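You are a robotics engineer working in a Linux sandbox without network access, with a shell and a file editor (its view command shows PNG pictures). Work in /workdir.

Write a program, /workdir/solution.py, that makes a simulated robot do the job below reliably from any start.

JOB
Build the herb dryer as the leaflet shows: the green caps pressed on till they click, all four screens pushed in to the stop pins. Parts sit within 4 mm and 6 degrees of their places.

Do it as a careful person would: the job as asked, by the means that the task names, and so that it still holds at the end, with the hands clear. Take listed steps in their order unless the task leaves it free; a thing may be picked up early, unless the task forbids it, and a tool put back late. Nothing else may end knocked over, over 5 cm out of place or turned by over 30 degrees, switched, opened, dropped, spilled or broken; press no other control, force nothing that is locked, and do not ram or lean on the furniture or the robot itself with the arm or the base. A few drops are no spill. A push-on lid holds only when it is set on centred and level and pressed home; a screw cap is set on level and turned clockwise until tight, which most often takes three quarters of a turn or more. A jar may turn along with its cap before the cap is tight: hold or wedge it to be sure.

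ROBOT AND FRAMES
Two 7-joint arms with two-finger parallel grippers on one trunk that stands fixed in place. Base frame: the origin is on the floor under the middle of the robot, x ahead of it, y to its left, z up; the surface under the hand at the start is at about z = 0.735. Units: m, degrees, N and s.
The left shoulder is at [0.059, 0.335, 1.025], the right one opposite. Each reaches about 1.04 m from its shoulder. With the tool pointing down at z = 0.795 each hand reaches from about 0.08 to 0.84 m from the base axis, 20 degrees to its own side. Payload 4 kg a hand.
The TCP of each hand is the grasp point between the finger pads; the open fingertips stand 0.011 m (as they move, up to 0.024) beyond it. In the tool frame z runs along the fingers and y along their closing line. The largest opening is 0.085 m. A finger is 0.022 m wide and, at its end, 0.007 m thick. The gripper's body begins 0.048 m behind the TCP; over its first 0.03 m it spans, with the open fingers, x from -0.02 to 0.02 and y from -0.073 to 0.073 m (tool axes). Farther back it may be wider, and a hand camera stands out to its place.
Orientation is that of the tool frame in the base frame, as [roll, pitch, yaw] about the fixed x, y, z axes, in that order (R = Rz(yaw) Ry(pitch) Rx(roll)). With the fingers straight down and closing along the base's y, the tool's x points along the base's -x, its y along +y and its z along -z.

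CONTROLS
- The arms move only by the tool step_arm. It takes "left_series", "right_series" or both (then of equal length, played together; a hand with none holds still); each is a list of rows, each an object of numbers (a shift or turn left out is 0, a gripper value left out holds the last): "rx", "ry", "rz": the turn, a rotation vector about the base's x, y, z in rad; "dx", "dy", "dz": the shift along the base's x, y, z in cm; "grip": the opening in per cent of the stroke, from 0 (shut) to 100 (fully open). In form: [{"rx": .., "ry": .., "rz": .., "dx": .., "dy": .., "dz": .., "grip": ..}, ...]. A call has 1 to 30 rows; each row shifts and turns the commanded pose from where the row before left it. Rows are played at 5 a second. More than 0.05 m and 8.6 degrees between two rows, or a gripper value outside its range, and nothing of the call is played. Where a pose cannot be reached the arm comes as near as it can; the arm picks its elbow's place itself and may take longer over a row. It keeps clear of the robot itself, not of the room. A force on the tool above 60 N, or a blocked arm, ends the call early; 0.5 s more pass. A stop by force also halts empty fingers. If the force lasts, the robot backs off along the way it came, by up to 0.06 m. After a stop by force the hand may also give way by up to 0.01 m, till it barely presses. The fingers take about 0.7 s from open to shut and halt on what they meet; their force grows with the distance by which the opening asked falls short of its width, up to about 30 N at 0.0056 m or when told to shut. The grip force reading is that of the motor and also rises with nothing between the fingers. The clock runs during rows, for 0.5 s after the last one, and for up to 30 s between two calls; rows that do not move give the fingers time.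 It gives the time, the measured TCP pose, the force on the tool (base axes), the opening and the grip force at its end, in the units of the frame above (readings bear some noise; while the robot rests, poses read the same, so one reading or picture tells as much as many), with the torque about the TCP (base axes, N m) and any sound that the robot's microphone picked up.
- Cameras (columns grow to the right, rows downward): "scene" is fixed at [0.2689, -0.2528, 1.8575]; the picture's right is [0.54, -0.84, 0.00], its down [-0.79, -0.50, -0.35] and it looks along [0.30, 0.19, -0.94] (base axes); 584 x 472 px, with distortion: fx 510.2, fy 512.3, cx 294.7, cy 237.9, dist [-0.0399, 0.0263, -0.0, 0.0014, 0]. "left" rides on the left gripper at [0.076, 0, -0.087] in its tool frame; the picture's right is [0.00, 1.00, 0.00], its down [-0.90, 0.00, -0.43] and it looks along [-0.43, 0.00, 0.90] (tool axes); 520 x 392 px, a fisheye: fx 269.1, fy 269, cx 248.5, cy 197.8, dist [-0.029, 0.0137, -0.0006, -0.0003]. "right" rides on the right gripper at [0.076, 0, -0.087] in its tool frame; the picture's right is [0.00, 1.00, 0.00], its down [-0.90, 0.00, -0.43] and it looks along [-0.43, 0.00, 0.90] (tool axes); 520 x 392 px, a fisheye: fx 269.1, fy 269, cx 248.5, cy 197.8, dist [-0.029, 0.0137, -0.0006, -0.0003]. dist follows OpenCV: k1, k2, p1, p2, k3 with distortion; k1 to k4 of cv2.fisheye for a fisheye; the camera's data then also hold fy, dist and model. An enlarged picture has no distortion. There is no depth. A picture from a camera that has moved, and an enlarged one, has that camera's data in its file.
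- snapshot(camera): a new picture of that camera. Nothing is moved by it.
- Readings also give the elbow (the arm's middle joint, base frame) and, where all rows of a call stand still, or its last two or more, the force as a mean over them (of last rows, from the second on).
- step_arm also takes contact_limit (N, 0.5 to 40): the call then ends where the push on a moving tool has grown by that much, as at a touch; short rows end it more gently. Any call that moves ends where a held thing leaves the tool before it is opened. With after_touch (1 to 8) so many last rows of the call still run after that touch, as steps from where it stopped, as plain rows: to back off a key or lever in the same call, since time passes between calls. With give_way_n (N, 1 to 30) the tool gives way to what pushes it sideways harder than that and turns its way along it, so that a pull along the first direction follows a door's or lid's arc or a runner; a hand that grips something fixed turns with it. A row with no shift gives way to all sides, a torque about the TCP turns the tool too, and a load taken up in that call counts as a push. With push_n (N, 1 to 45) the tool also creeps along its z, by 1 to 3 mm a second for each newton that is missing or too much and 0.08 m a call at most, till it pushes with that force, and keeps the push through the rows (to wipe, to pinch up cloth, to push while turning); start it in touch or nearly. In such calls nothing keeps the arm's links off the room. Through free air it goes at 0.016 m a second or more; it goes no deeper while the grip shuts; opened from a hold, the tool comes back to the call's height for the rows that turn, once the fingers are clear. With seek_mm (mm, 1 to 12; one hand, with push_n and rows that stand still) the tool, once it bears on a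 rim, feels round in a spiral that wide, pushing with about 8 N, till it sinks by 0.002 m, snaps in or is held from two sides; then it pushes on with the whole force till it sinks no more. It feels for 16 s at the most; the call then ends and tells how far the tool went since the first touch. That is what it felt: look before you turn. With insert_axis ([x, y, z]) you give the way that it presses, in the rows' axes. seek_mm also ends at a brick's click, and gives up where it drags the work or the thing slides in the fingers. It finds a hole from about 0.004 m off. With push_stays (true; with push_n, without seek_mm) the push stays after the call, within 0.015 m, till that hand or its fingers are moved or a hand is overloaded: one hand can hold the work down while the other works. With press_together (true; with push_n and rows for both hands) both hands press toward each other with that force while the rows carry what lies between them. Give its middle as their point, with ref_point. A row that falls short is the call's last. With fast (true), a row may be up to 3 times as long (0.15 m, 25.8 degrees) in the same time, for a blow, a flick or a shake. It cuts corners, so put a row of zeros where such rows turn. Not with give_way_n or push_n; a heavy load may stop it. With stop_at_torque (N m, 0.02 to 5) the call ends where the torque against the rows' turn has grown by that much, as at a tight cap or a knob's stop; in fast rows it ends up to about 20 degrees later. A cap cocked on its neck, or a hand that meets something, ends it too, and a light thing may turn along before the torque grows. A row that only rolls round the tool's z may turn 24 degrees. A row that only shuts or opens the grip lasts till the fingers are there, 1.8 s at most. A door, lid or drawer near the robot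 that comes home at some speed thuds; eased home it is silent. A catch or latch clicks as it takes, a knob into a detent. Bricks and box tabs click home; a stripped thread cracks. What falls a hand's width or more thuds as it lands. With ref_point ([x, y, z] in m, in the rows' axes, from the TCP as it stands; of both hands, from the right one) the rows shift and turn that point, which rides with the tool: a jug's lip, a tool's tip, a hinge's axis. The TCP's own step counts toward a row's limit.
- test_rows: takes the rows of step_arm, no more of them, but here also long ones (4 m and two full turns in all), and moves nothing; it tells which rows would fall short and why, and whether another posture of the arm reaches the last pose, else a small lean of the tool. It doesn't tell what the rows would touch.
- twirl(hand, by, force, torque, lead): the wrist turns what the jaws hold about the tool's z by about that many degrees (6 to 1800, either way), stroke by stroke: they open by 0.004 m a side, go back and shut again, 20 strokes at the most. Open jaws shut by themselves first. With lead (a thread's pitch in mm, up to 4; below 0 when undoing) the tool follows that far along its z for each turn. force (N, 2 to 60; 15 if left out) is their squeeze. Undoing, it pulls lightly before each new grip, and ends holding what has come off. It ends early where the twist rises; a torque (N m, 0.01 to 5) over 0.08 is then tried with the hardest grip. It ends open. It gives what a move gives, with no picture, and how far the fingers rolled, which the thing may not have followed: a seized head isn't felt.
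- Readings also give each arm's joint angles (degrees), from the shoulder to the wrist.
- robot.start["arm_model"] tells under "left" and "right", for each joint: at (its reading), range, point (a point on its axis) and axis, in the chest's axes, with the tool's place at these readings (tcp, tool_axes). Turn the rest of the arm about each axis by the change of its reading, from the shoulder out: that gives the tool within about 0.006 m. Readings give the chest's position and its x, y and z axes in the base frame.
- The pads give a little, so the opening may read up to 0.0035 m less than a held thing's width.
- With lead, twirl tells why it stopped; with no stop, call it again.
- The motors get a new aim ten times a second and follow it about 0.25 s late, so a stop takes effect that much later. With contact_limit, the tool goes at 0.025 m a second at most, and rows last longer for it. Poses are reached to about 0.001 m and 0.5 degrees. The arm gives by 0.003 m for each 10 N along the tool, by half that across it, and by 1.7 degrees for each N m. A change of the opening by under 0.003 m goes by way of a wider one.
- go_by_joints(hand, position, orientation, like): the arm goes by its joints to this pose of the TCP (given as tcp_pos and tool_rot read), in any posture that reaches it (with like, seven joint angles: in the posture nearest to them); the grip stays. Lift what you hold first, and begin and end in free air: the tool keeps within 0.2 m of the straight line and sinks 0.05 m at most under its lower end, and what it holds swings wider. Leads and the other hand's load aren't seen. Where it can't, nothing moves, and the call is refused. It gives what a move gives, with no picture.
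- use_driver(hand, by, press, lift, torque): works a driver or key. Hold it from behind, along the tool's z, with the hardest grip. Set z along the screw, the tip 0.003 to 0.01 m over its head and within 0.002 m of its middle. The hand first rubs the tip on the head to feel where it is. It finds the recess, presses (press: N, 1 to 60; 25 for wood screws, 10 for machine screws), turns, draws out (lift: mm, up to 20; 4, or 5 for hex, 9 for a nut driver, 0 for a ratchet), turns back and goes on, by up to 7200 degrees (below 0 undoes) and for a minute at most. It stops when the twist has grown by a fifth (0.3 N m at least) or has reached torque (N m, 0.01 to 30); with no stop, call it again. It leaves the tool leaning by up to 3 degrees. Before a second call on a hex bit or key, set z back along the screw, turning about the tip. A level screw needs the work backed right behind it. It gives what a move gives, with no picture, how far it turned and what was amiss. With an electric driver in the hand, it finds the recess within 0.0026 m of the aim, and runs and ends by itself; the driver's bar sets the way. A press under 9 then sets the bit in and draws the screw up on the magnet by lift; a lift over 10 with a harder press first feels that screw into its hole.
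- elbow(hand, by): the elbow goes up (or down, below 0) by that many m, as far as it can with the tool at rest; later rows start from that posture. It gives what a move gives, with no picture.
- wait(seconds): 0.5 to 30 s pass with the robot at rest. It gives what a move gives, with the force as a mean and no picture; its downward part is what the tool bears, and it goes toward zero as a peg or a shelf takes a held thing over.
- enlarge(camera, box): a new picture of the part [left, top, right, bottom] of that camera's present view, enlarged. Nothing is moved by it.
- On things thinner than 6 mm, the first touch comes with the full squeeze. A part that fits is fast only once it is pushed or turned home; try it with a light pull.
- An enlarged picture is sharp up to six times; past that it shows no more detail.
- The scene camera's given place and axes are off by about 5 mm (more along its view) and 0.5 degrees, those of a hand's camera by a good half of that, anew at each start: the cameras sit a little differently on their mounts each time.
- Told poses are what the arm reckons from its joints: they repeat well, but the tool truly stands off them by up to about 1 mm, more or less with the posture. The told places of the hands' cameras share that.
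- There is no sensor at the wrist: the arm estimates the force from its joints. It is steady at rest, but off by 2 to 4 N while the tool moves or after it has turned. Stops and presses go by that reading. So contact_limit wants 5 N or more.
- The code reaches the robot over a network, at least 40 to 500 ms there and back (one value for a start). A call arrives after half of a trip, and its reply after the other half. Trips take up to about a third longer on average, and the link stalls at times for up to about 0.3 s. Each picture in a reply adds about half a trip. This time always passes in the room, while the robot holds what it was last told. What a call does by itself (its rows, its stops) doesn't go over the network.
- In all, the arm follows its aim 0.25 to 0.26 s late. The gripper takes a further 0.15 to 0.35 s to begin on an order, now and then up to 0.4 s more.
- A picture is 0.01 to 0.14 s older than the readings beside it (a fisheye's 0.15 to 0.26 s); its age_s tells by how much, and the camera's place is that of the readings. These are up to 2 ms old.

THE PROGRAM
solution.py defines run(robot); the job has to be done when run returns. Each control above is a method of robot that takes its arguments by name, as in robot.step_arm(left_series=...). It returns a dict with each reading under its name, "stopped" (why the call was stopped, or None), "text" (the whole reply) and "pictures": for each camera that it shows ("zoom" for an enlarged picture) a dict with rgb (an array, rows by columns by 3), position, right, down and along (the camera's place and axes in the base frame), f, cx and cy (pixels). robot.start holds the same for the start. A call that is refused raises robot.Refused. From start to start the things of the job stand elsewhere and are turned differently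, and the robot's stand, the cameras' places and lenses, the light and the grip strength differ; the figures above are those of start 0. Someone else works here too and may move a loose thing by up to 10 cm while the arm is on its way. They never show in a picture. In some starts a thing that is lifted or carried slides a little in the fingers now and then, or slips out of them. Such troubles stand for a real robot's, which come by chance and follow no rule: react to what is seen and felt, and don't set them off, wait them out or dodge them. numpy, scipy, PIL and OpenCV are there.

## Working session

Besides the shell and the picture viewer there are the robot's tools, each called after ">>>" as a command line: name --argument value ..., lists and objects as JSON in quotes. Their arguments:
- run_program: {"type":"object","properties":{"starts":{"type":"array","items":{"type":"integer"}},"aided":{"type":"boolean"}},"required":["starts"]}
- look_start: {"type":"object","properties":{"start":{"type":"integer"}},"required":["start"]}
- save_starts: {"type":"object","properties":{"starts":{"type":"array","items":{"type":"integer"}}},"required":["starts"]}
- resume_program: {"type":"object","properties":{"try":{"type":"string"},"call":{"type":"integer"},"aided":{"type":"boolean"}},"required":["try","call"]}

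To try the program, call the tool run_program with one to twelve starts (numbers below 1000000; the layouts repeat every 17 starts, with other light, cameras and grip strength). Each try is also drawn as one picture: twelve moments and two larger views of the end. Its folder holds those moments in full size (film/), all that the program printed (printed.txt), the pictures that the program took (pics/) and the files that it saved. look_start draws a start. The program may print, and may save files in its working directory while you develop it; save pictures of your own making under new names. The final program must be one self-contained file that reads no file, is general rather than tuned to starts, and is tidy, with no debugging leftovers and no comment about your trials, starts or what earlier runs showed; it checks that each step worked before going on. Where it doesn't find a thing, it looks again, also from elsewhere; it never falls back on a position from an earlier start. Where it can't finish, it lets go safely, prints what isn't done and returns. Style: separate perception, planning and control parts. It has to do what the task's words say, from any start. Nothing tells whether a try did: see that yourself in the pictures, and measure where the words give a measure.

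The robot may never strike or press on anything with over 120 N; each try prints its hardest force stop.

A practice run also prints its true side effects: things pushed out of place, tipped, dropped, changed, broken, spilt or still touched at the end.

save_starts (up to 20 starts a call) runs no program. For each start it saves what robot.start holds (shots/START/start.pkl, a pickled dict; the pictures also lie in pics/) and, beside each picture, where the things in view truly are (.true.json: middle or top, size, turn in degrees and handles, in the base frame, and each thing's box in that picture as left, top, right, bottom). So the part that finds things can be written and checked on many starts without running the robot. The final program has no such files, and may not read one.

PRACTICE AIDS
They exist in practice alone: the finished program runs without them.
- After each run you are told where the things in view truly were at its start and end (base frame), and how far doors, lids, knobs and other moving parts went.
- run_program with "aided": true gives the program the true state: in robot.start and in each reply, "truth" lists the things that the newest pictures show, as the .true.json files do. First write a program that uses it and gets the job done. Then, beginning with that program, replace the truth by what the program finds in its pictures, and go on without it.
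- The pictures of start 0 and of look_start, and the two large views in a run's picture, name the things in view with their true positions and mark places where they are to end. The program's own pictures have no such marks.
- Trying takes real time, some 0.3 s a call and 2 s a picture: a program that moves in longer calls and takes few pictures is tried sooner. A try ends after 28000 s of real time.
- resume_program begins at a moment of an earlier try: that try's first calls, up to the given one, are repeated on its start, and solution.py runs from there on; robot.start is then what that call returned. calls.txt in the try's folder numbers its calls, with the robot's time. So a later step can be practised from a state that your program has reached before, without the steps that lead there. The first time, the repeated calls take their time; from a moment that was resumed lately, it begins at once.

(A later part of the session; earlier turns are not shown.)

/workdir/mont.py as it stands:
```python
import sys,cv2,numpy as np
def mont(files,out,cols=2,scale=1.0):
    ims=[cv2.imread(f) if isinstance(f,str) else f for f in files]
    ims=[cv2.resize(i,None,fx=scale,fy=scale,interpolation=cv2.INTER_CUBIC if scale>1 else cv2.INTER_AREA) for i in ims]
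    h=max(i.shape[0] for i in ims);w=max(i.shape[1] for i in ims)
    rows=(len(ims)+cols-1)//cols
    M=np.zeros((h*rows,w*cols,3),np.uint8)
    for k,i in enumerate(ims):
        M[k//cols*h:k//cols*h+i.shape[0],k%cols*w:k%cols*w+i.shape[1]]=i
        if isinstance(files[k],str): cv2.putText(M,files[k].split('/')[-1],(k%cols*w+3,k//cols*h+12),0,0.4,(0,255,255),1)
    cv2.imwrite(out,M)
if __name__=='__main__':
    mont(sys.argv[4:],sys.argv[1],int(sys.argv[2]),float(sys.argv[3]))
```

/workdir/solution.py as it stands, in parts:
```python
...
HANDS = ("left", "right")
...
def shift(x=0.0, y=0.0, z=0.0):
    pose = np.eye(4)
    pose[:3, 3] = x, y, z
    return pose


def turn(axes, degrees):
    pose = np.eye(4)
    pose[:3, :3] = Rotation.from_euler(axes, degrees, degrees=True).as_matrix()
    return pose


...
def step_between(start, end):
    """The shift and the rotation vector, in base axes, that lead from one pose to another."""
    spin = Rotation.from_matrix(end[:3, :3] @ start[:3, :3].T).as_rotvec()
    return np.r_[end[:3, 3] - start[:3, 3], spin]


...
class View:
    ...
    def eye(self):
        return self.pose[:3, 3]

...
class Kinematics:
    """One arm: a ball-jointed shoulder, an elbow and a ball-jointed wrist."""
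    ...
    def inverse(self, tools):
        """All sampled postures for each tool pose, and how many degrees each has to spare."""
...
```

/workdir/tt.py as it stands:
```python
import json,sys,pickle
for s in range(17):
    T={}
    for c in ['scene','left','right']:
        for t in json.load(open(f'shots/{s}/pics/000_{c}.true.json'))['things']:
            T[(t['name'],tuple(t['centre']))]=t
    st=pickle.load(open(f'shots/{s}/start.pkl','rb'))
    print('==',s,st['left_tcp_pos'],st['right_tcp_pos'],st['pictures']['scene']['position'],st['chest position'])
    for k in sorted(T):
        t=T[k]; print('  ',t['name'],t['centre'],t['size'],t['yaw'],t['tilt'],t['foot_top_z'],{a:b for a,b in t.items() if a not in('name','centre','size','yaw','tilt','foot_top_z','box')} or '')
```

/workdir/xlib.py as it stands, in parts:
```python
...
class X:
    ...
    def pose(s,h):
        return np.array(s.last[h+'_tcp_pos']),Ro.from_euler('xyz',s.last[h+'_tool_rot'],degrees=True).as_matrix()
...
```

```bash
cd /workdir && python3 tt.py | head -60; ls start0/pics runs runs/006_start0 runs/006_start0/pics
```

```text
== 0 [0.5049, 0.2015, 1.0369] [0.5108, -0.1844, 0.9976] [ 0.2689 -0.2528  1.8575] [-0.0, 0.0002, 1.0248]
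   dryer base [0.621, -0.084, 0.757] [0.22, 0.156, 0.026] -90.0 0 [0.744, 0.77] 
   dryer work board [0.561, -0.084, 0.762] [0.8, 0.3, 0.054] -90.0 0 [0.735, 0.789] 
   gauze screen [0.468, -0.283, 0.752] [0.15, 0.124, 0.016] 9.0 0 [0.744, 0.76] 
   gauze screen [0.484, 0.131, 0.752] [0.15, 0.124, 0.016] -90.0 0 [0.744, 0.76] 
   gauze screen [0.638, -0.299, 0.752] [0.15, 0.124, 0.016] -90.0 0 [0.744, 0.76] 
   gauze screen [0.638, 0.131, 0.752] [0.15, 0.124, 0.016] -90.0 0 [0.744, 0.76] 
   green cap [0.41, -0.546, 0.744] [0.019, 0.019, 0.018] -94.0 0 [0.735, 0.753] 
   green cap [0.563, -0.517, 0.744] [0.019, 0.019, 0.018] 58.0 180 [0.735, 0.753] 
   green cap [0.574, 0.289, 0.753] [0.019, 0.019, 0.018] 154.0 0 [0.744, 0.762] 
   green cap [0.703, 0.354, 0.744] [0.019, 0.019, 0.018] 142.0 0 [0.735, 0.753] 
   side frame [0.631, -0.417, 0.837] [0.018, 0.12, 0.187] 90.0 1 [0.744, 0.931] 
   side frame [0.631, 0.25, 0.837] [0.018, 0.12, 0.187] -90.0 1 [0.744, 0.931] 
   stop pin [0.515, -0.425, 0.839] [0.018, 0.018, 0.191] -90.0 1 [0.744, 0.935] 
   stop pin [0.517, 0.257, 0.839] [0.018, 0.018, 0.191] -90.0 1 [0.744, 0.935] 
   top rail [0.446, -0.084, 0.75] [0.196, 0.02, 0.012] -90.0 0 [0.744, 0.756] 
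   top rail [0.501, -0.084, 0.75] [0.196, 0.02, 0.012] -90.0 0 [0.744, 0.756] 
== 1 [0.4689, 0.2745, 1.0188] [0.4308, -0.1605, 1.0706] [ 0.2192 -0.6845  1.3421] [0.0001, 0.0, 1.025]
   dryer base [0.621, 0.016, 0.757] [0.22, 0.156, 0.026] -90.0 0 [0.744, 0.77] 
   dryer work board [0.561, 0.016, 0.762] [0.8, 0.3, 0.054] -90.0 0 [0.735, 0.789] 
   gauze screen [0.484, -0.199, 0.752] [0.15, 0.124, 0.016] -90.0 0 [0.744, 0.76] 
   gauze screen [0.484, 0.231, 0.752] [0.15, 0.124, 0.016] -90.0 0 [0.744, 0.76] 
   gauze screen [0.677, 0.227, 0.752] [0.15, 0.124, 0.016] -176.0 0 [0.744, 0.76] 
   gauze screen [0.698, -0.184, 0.752] [0.15, 0.124, 0.016] -4.0 0 [0.744, 0.76] 
   green cap [0.39, -0.163, 0.744] [0.019, 0.019, 0.018] 176.0 0 [0.735, 0.753] 
   green cap [0.39, 0.093, 0.744] [0.019, 0.019, 0.018] -152.0 0 [0.735, 0.753] 
   green cap [0.505, -0.368, 0.753] [0.019, 0.019, 0.018] -107.0 0 [0.744, 0.762] 
   green cap [0.568, 0.401, 0.753] [0.019, 0.019, 0.018] -118.0 0 [0.744, 0.762] 
   side frame [0.631, -0.317, 0.837] [0.018, 0.12, 0.187] 90.0 1 [0.744, 0.931] 
   side frame [0.631, 0.349, 0.837] [0.018, 0.12, 0.187] -90.0 1 [0.744, 0.931] 
   stop pin [0.515, -0.325, 0.839] [0.018, 0.018, 0.191] -90.0 1 [0.744, 0.935] 
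   stop pin [0.517, 0.357, 0.839] [0.018, 0.018, 0.191] -90.0 1 [0.744, 0.935] 
   top rail [0.446, 0.016, 0.75] [0.196, 0.02, 0.012] -90.0 0 [0.744, 0.756] 
   top rail [0.501, 0.016, 0.75] [0.196, 0.02, 0.012] -90.0 0 [0.744, 0.756] 
== 2 [0.4546, 0.2983, 1.0762] [0.5322, -0.1097, 0.9935] [ 0.3351 -0.1579  1.8595] [-0.0, -0.0001, 1.0249]
   dryer base [0.671, 0.016, 0.757] [0.22, 0.156, 0.026] -90.0 0 [0.744, 0.77] 
   dryer work board [0.611, 0.016, 0.762] [0.8, 0.3, 0.054] -90.0 0 [0.735, 0.789] 
   gauze screen [0.534, -0.199, 0.752] [0.15, 0.124, 0.016] -90.0 0 [0.744, 0.76] 
   gauze screen [0.534, 0.231, 0.752] [0.15, 0.124, 0.016] -90.0 0 [0.744, 0.76] 
   gauze screen [0.716, -0.207, 0.752] [0.15, 0.124, 0.016] 8.0 0 [0.744, 0.76] 
   gauze screen [0.723, 0.23, 0.752] [0.15, 0.124, 0.016] -151.0 0 [0.744, 0.76] 
   green cap [0.622, -0.475, 0.744] [0.019, 0.019, 0.018] -94.0 0 [0.735, 0.753] 
   green cap [0.668, 0.506, 0.744] [0.019, 0.019, 0.018] -170.0 0 [0.735, 0.753] 
   green cap [0.705, -0.374, 0.753] [0.019, 0.019, 0.018] -138.0 0 [0.744, 0.762] 
   green cap [0.707, 0.468, 0.744] [0.019, 0.019, 0.018] 89.0 0 [0.735, 0.753] 
   side frame [0.681, -0.317, 0.837] [0.018, 0.12, 0.187] 90.0 1 [0.744, 0.931] 
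   side frame [0.681, 0.349, 0.837] [0.018, 0.12, 0.187] -90.0 1 [0.744, 0.931] 
   stop pin [0.565, -0.325, 0.839] [0.018, 0.018, 0.191] -90.0 1 [0.744, 0.935] 
   stop pin [0.567, 0.357, 0.839] [0.018, 0.018, 0.191] -90.0 1 [0.744, 0.935] 
   top rail [0.451, 0.004, 0.745] [0.196, 0.02, 0.012] -90.0 30 [0.735, 0.755] 
   top rail [0.496, 0.016, 0.75] [0.196, 0.02, 0.012] -90.0 0 [0.744, 0.756] 
== 3 [0.4329, 0.1551, 1.0844] [0.4736, -0.2669, 1.0604] [ 0.1054 -0.2044  1.869 ] [0.0001, -0.0001, 1.0248]
   dryer base [0.471, -0.084, 0.757] [0.22, 0.156, 0.026] -90.0 0 [0.744, 0.77] 
   dryer work board [0.411, -0.084, 0.762] [0.8, 0.3, 0.054] -90.0 0 [0.735, 0.789] 
   gauze screen [0.334, -0.299, 0.752] [0.15, 0.124, 0.016] -90.0 0 [0.744, 0.76] 
   gauze screen [0.334, 0.131, 0.752] [0.15, 0.124, 0.016] -90.0 0 [0.744, 0.76] 
   gauze screen [0.488, -0.299, 0.752] [0.15, 0.124, 0.016] -90.0 0 [0.744, 0.76] 
   gauze screen [0.488, 0.131, 0.752] [0.15, 0.124, 0.016] -90.0 0 [0.744, 0.76] 
   green cap [0.32, 0.364, 0.744] [0.019, 0.019, 0.018] -172.0 0 [0.735, 0.753] 
   green cap [0.354, 0.405, 0.744] [0.019, 0.019, 0.018] -153.0 0 [0.735, 0.753] 
runs:
002_start0
003_start0
004_start0
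005_start0
006_start0

runs/006_start0:
calls.txt
film
film.png
log.pkl
pics
printed.txt
solution.py

runs/006_start0/pics:
000_left.json
000_left.png
000_right.json
000_right.png
000_scene.json
000_scene.png
003_zoom.json
003_zoom.png
011_zoom.json
011_zoom.png
014_zoom.json
014_zoom.png
019_zoom.json
019_zoom.png
020_zoom.json
020_zoom.png
026_zoom.json
026_zoom.png
027_zoom.json
027_zoom.png
028_zoom.json
028_zoom.png
030_zoom.json
030_zoom.png
033_zoom.json
033_zoom.png
037_zoom.json
037_zoom.png
038_zoom.json
038_zoom.png

start0/pics:
000_left.json
000_left.png
000_right.json
000_right.png
000_scene.json
000_scene.pngTraceback (most recent call last):
  File "/workdir/tt.py", line 10, in <module>
    t=T[k]; print('  ',t['name'],t['centre'],t['size'],t['yaw'],t['tilt'],t['foot_top_z'],{a:b for a,b in t.items() if a not in('name','centre','size','yaw','tilt','foot_top_z','box')} or '')
            ~~~~~^^^^^^^^^^^^^^^^^^^^^^^^^^^^^^^^^^^^^^^^^^^^^^^^^^^^^^^^^^^^^^^^^^^^^^^^^^^^^^^^^^^^^^^^^^^^^^^^^^^^^^^^^^^^^^^^^^^^^^^^^^^^^^^^^^^^^^^^^^^^^^^^^^^^^^^^^^^^^^^^^^^^^^^^^^^^^^
BrokenPipeError: [Errno 32] Broken pipe
```

View /workdir/start0/pics/000_scene.png

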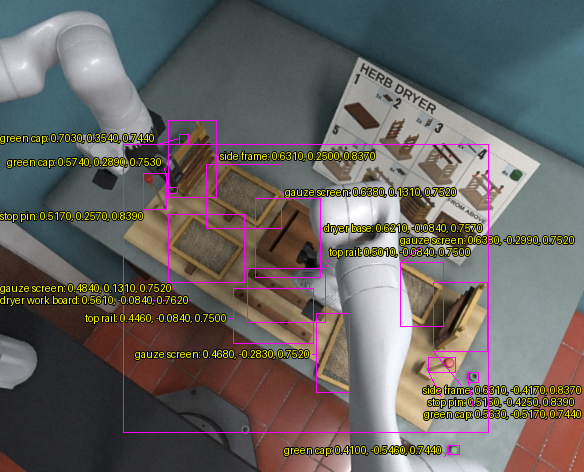

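```bash
cd /workdir && python3 mont.py pics/a.png 4 0.75 runs/006_start0/pics/0*_zoom.png && ls runs/005_start0/pics/*.png | wc -l && python3 mont.py pics/b.png 5 0.6 $(ls runs/005_start0/pics/*_zoom.png | head -20)
```

```text
58
```

View /workdir/pics/a.png

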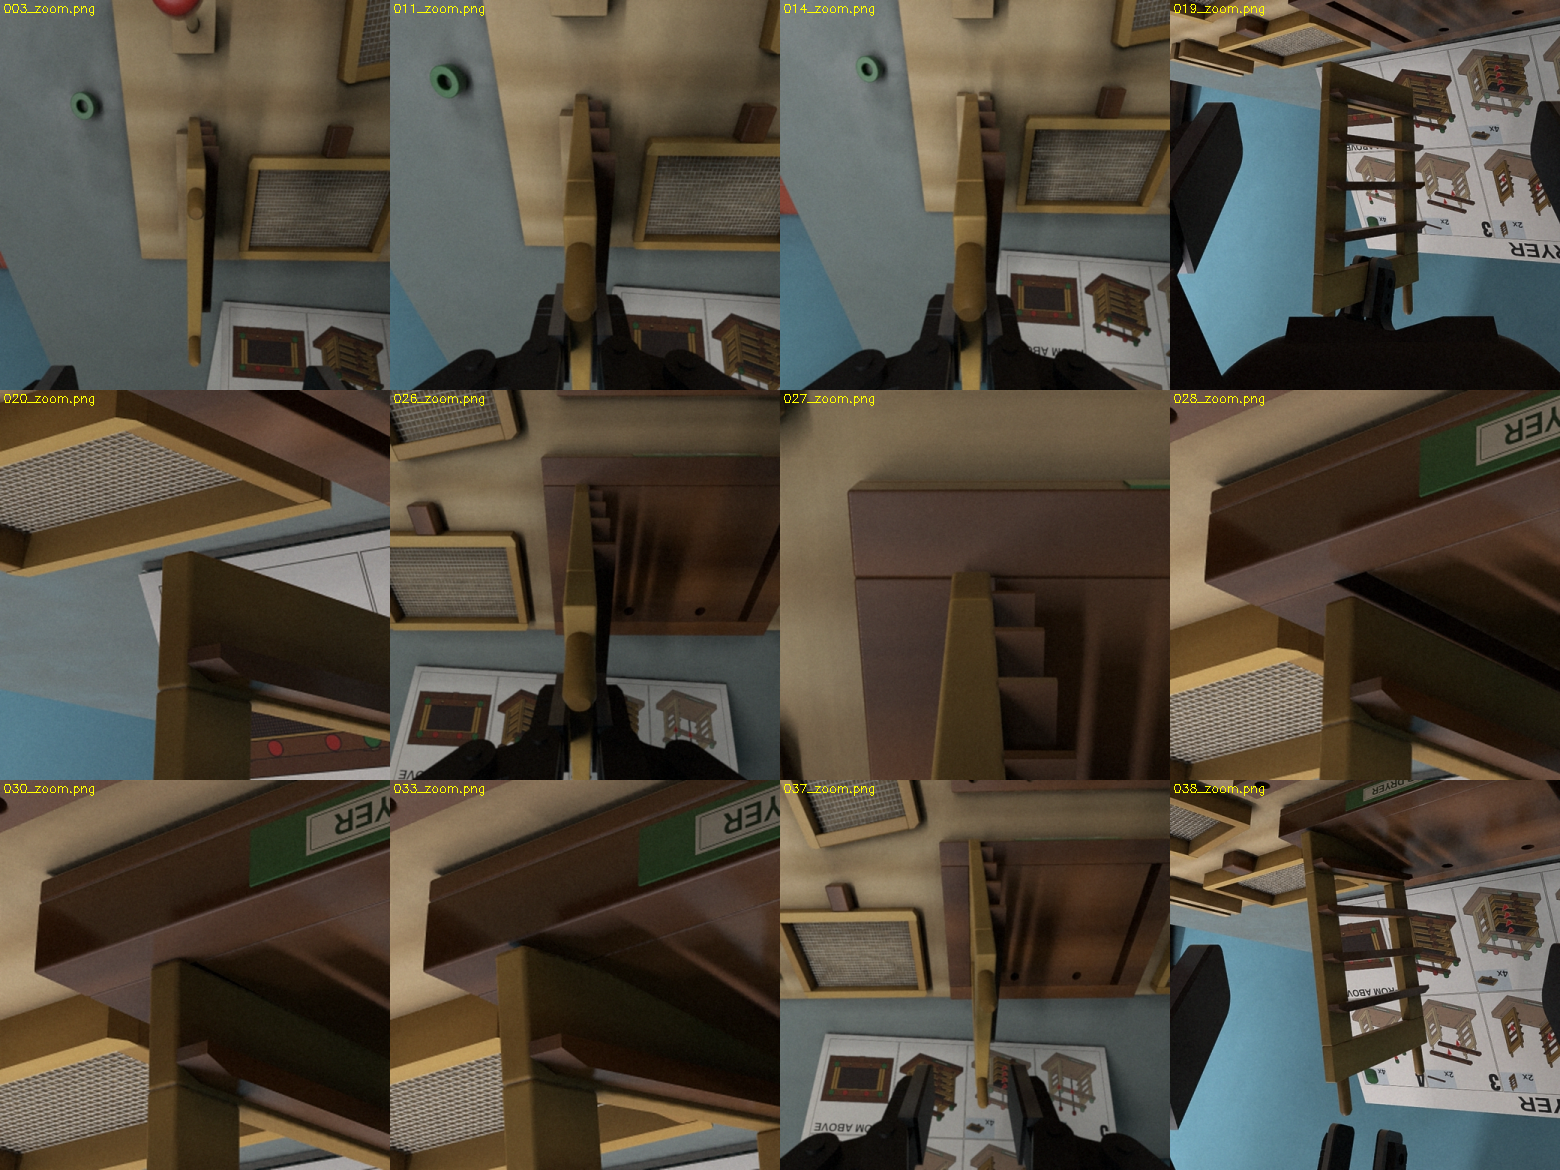

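View /workdir/pics/b.png

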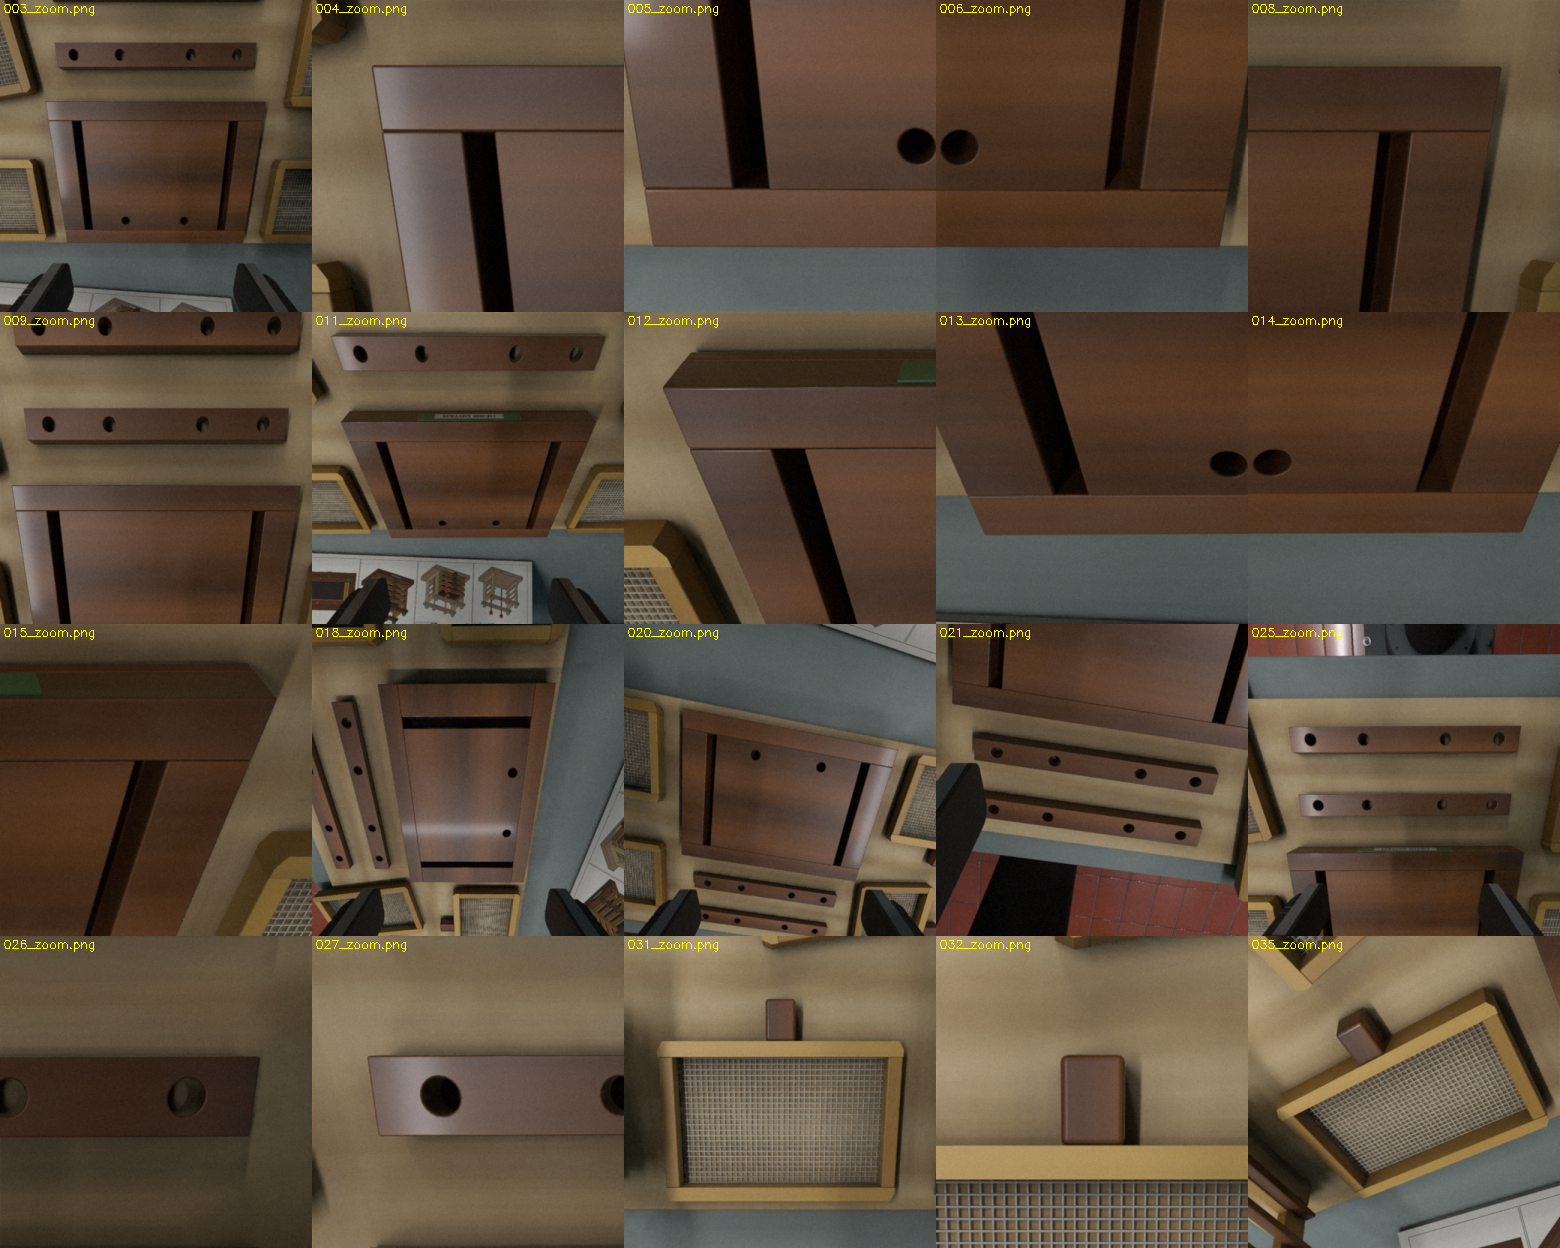

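```bash
cd /workdir && python3 mont.py pics/a.png 4 0.85 $(for s in 1 2 3 4 5 6 7 8 9 10 11 12 13 14 15 16; do echo shots/$s/pics/000_right.png; done); cat runs/006_start0/printed.txt | cut -c1-260; cat shots/0/pics/000_right.json
```

```text
want [ 0.6245 -0.42    0.9971] [-178.67   15.   -179.66] [ -10.4   27.4   -0.7   81.7   -1.2   56.  -169.5] 5.486283000103185
16.4 right [0.6241, -0.4202, 0.9971] [-178.8, 14.9, -179.5] F [1.3, 0.9, -1.1] T [-0.05, 0.23, -0.17] gap 0.0852 0.1 q [-8.1, 27.5, 3.1, 81.4, -3.7, 56.4, -167.4] el [0.252, -0.363, 1.3978] []
want [ 0.6245 -0.42    0.9971] [-178.67   15.   -179.66] [-31.8  31.1 -36.1  81.7  21.8  58.4 173.1] 1.9302917095569967
34.9 right [0.6243, -0.4204, 0.997] [-178.9, 14.9, 180.0] F [-1.1, 0.6, 1.0] T [-0.08, 0.04, -0.06] gap 0.0852 0.1 q [-32.9, 32.9, -38.7, 80.2, 24.0, 59.5, 171.6] el [0.2449, -0.4581, 1.38] []
want [ 0.6245 -0.42    0.9871] [-178.67   15.   -179.66] [ -10.4   27.8   -0.7   82.8   -1.2   54.3 -169.5] 5.542083569668961
52.9 right [0.6243, -0.4205, 0.9874] [-178.7, 14.9, -179.6] F [2.0, 1.8, 0.5] T [-0.24, 0.46, -0.22] gap 0.0852 0.1 q [-7.7, 27.9, 3.6, 82.6, -4.0, 54.7, -167.2] el [0.2551, -0.3621, 1.3959] []
want [ 0.6245 -0.42    0.9071] [-178.67   15.   -179.66]
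54.9 right [0.6242, -0.42, 0.9063] [-178.7, 14.8, -179.6] F [1.9, 0.2, -0.1] T [0.13, 0.41, 0.0] gap 0.0339 0.0 q [-4.4, 33.0, 8.7, 90.5, -9.5, 42.4, -162.5] el [0.2892, -0.3531, 1.3769] []
want [ 0.6245 -0.42    0.9071] [-178.67   15.   -179.66]
56.1 right [0.6246, -0.4195, 0.9075] [-178.6, 15.2, -179.6] F [0.5, 1.3, 0.3] T [-0.23, 0.17, 0.01] gap 0.0339 0.1 q [-4.2, 32.7, 8.8, 90.8, -9.5, 41.9, -162.5] el [0.2869, -0.3519, 1.378] []
57.7 right [0.6247, -0.4194, 0.9075] [-178.6, 15.2, -179.6] F [-0.1, 1.4, 0.0] T [-0.24, 0.07, 0.03] gap 0.0087 29.6 q [-4.2, 32.7, 8.7, 90.8, -9.5, 41.9, -162.5] el [0.2869, -0.3519, 1.378] []
want [ 0.6245 -0.42    0.9771] [-178.67   15.   -179.66]
60.4 right [0.6246, -0.4199, 0.9765] [-178.6, 15.2, -179.6] F [0.8, 1.2, -0.4] T [-0.31, 0.16, -0.08] gap 0.0087 29.6 q [-3.1, 28.4, 10.7, 84.3, -8.6, 52.8, -163.7] el [0.2599, -0.346, 1.395] []
want [ 0.6139 -0.1646  0.9822] [180.  15. 180.] [ 18.7  29.7  -0.6  80.6   6.3  55.6 157.9] 17.080726991568184
78.1 right [0.6141, -0.1646, 0.9823] [-180.0, 15.1, 180.0] F [-1.1, 0.4, 0.2] T [-0.11, 0.0, -0.11] gap 0.0087 29.8 q [18.0, 29.5, -1.8, 81.0, 7.2, 55.4, 157.2] el [0.259, -0.2708, 1.3909] []
want [ 0.43 -0.02  0.9 ] [180.  45. 145.] [ 48.4  24.5  -0.9 132.2 153.2  23.2  15.1] 12.773981755465655
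86.0 left [0.4296, -0.0202, 0.9002] [179.9, 45.1, 144.9] F [4.8, -1.6, -0.7] T [0.16, 0.58, -0.2] gap 0.0852 0.0 q [46.6, 24.4, -3.9, 132.9, 150.3, 24.4, 17.9] el [0.183, 0.208, 1.4078] []
want [ 0.6139 -0.1646  0.9382] [180.  15. 180.]
88.6 right [0.6134, -0.1644, 0.9382] [-180.0, 15.1, 180.0] F [-1.3, 0.3, -1.5] T [-0.12, -0.03, -0.06] gap 0.0087 30.1 q [18.0, 32.0, -2.0, 85.6, 8.1, 48.5, 155.9] el [0.273, -0.267, 1.3821] []
want [ 0.6139 -0.1646  0.9382] [180.  15. 180.]
89.6 right [0.6143, -0.1648, 0.9381] [-180.0, 15.1, 180.0] F [-0.2, 0.4, 0.3] T [-0.26, 0.17, -0.01] gap 0.0087 29.5 q [18.8, 32.0, -0.4, 85.5, 6.9, 48.5, 157.0] el [0.273, -0.2629, 1.3819] []
want [ 0.6139 -0.1646  0.9382] [180.  15. 180.]
90.6 right [0.6141, -0.1647, 0.938] [-180.0, 15.1, 180.0] F [-0.2, -0.6, -0.3] T [-0.06, 0.09, -0.01] gap 0.0087 29.7 q [18.8, 31.9, -0.4, 85.5, 6.9, 48.4, 156.9] el [0.272, -0.2631, 1.382] []
want [ 0.6139 -0.1646  0.9382] [180.  15. 180.]
91.6 right [0.6134, -0.1644, 0.9382] [-179.7, 14.7, -179.9] F [-1.0, 0.5, -0.6] T [-0.02, 0.0, -0.02] gap 0.0087 30.1 q [19.0, 32.2, -0.4, 84.9, 7.0, 49.3, 156.8] el [0.2739, -0.2621, 1.3811] []
want [ 0.6139 -0.1646  0.9062] [180.  15. 180.]
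95.5 right [0.6149, -0.1643, 0.9311] [179.8, 14.7, -179.8] F [-0.7, 0.2, -0.5] T [-0.16, -0.1, 0.0] gap 0.0087 29.5 q [18.2, 32.6, -1.1, 85.6, 6.8, 47.9, 157.2] el [0.2771, -0.2638, 1.3792] ["stopped in row 9 (right hand): the force on the tool changed by as m
113.3 right [0.6153, -0.1653, 0.9238] [179.3, 15.6, 178.7] F [4.7, 0.8, 7.7] T [0.1, -0.21, 0.29] gap 0.0093 29.5 q [17.6, 32.7, -2.0, 87.3, 8.3, 45.4, 154.6] el [0.278, -0.2659, 1.3792] ['the right tool went since the first touch: [0.0, -0.0009, -0.007]']
115.0 right [0.6145, -0.1658, 0.9242] [179.5, 15.8, 179.1] F [3.1, 0.5, 5.0] T [0.15, -0.42, 0.05] gap 0.0087 29.9 q [17.6, 32.5, -2.2, 87.7, 8.5, 45.1, 154.6] el [0.2769, -0.2671, 1.38] []
117.0 right [0.6145, -0.1659, 0.9242] [179.4, 15.8, 179.1] F [-1.5, -0.5, 0.7] T [-0.03, -0.21, -0.05] gap 0.0339 0.1 q [17.5, 32.5, -2.3, 87.7, 8.5, 45.1, 154.7] el [0.2769, -0.2671, 1.38] []
118.8 right [0.611, -0.1668, 0.9903] [-180.0, 15.0, 179.3] F [-0.3, 0.4, 0.2] T [-0.06, -0.09, -0.06] gap 0.0339 0.1 q [16.8, 28.9, -3.6, 80.5, 8.3, 56.8, 155.8] el [0.256, -0.2761, 1.3931] []
{"position": [0.4344, -0.1843, 1.084], "right": [-0.0006, 1.0, -0.0003], "down": [0.9031, 0.0007, 0.4294], "along": [0.4294, -0.0001, -0.9031], "f": 269.1, "cx": 248.5, "cy": 197.8, "fy": 269.0, "dist": [-0.029, 0.0137, -0.0006, -0.0003], "model": "fisheye", "age_s": 0.218}
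```

View /workdir/pics/a.png

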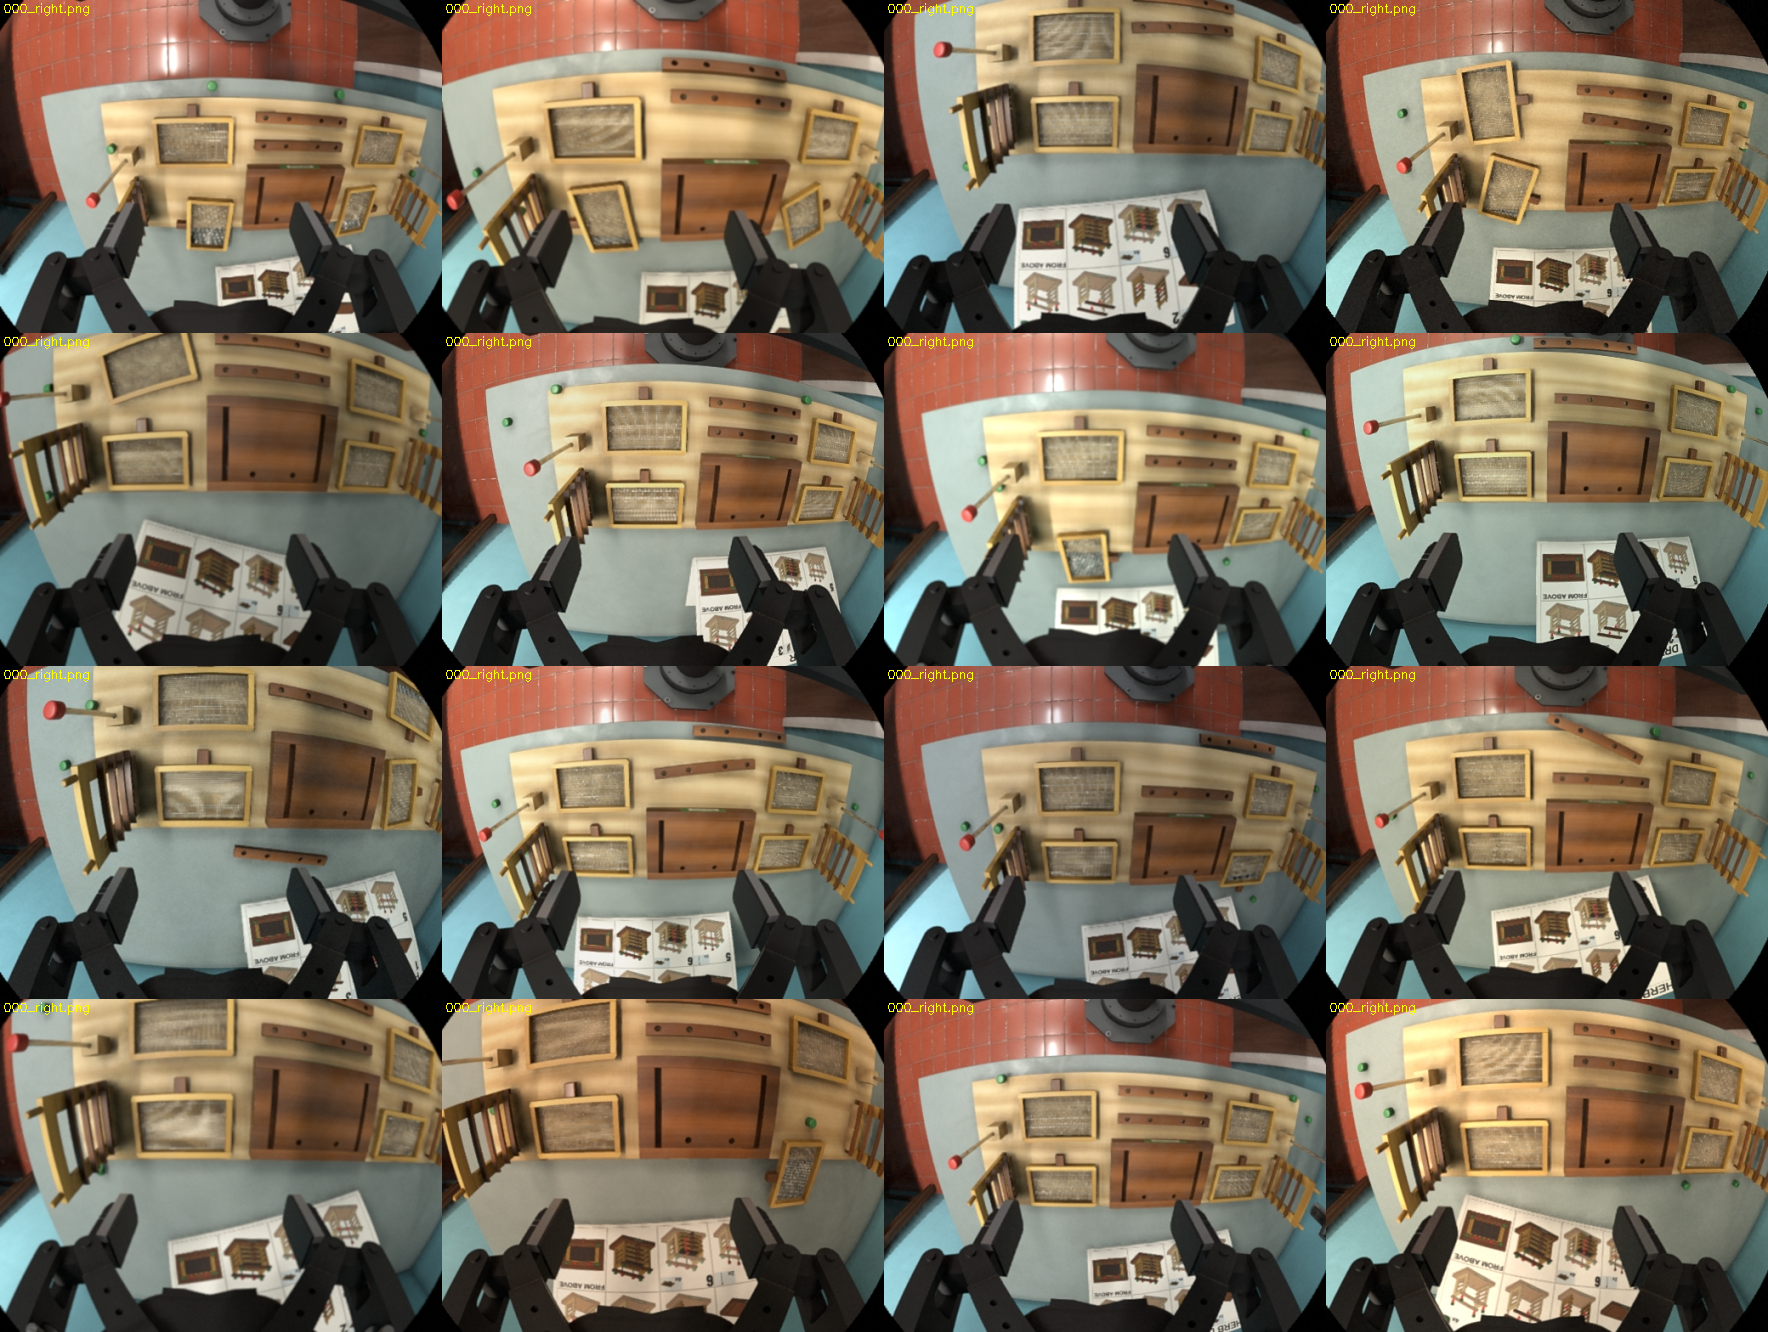

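```bash
cd /workdir && cat > e4.py <<'EOF'
def run(robot):
    x=X(robot);st=robot.start
    K={h:Kinematics(st['arm_model'][h],np.array(st['chest position'])) for h in HANDS}
    h='right';DN=turn('y',180)
    T=shift(0.55,-0.16,1.0)@turn('y',-15)@DN
    q,sp=K[h].inverse(T[None]);q=q[0,8]
    x.last=robot.go_by_joints(hand=h,position=T[:3,3].tolist(),orientation=Rotation.from_matrix(T[:3,:3]).as_euler('xyz',degrees=True).tolist(),like=q.tolist())
    cmd=[T]
    def rep(tag):
        p,R=x.pose(h);M=np.eye(4);M[:3,:3]=R;M[:3,3]=p
        e=step_between(cmd[0],M);foot=e[:3]+np.cross(e[3:],[0,0,-0.165])
        print(f"{tag:8s} t{x.last['clock']:6.1f} cmd{np.round((cmd[0]-T)[:3,3]*1e3,1)} e{np.round(e[:3]*1e3,1)} {np.round(np.degrees(e[3:]),2)} foot{np.round(foot*1e3,1)} F{x.last[h+'_contact_force']} q{x.last[h+'_joint angles']}")
    def mv(d,n,tag,**kw):
        d=np.array(d,float)/1e3
        x.last=robot.step_arm(right_series=[dict(dx=d[0]*100/n,dy=d[1]*100/n,dz=d[2]*100/n)]*n,**kw);cmd[0]=shift(*d)@cmd[0];rep(tag)
    rep('start')
    for k in range(4):
        mv([0,0,-10],3,'down');mv([0,0,-3],2,'down3');mv([0,0,-3],2,'down3');mv([0,0,16],3,'up')
    mv([0,0,-10],3,'down')
    for k in range(3): x.last=robot.wait(seconds=1);rep('wait')
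    for k in range(4): mv([0,0,0],3,'zero')
    for k in range(8): mv([0,0.3,0],1,'y+')
    for k in range(8): mv([0,-0.3,-1],1,'y-z')
    for k in range(8): mv([0,0,-1],1,'z',contact_limit=8)
    for k in range(4): mv([0,0,-3],10,'slow',contact_limit=8)
    print(time.time())
EOF
cat src/*.py xlib.py e4.py > solution.py
```

```text
(no output)
```

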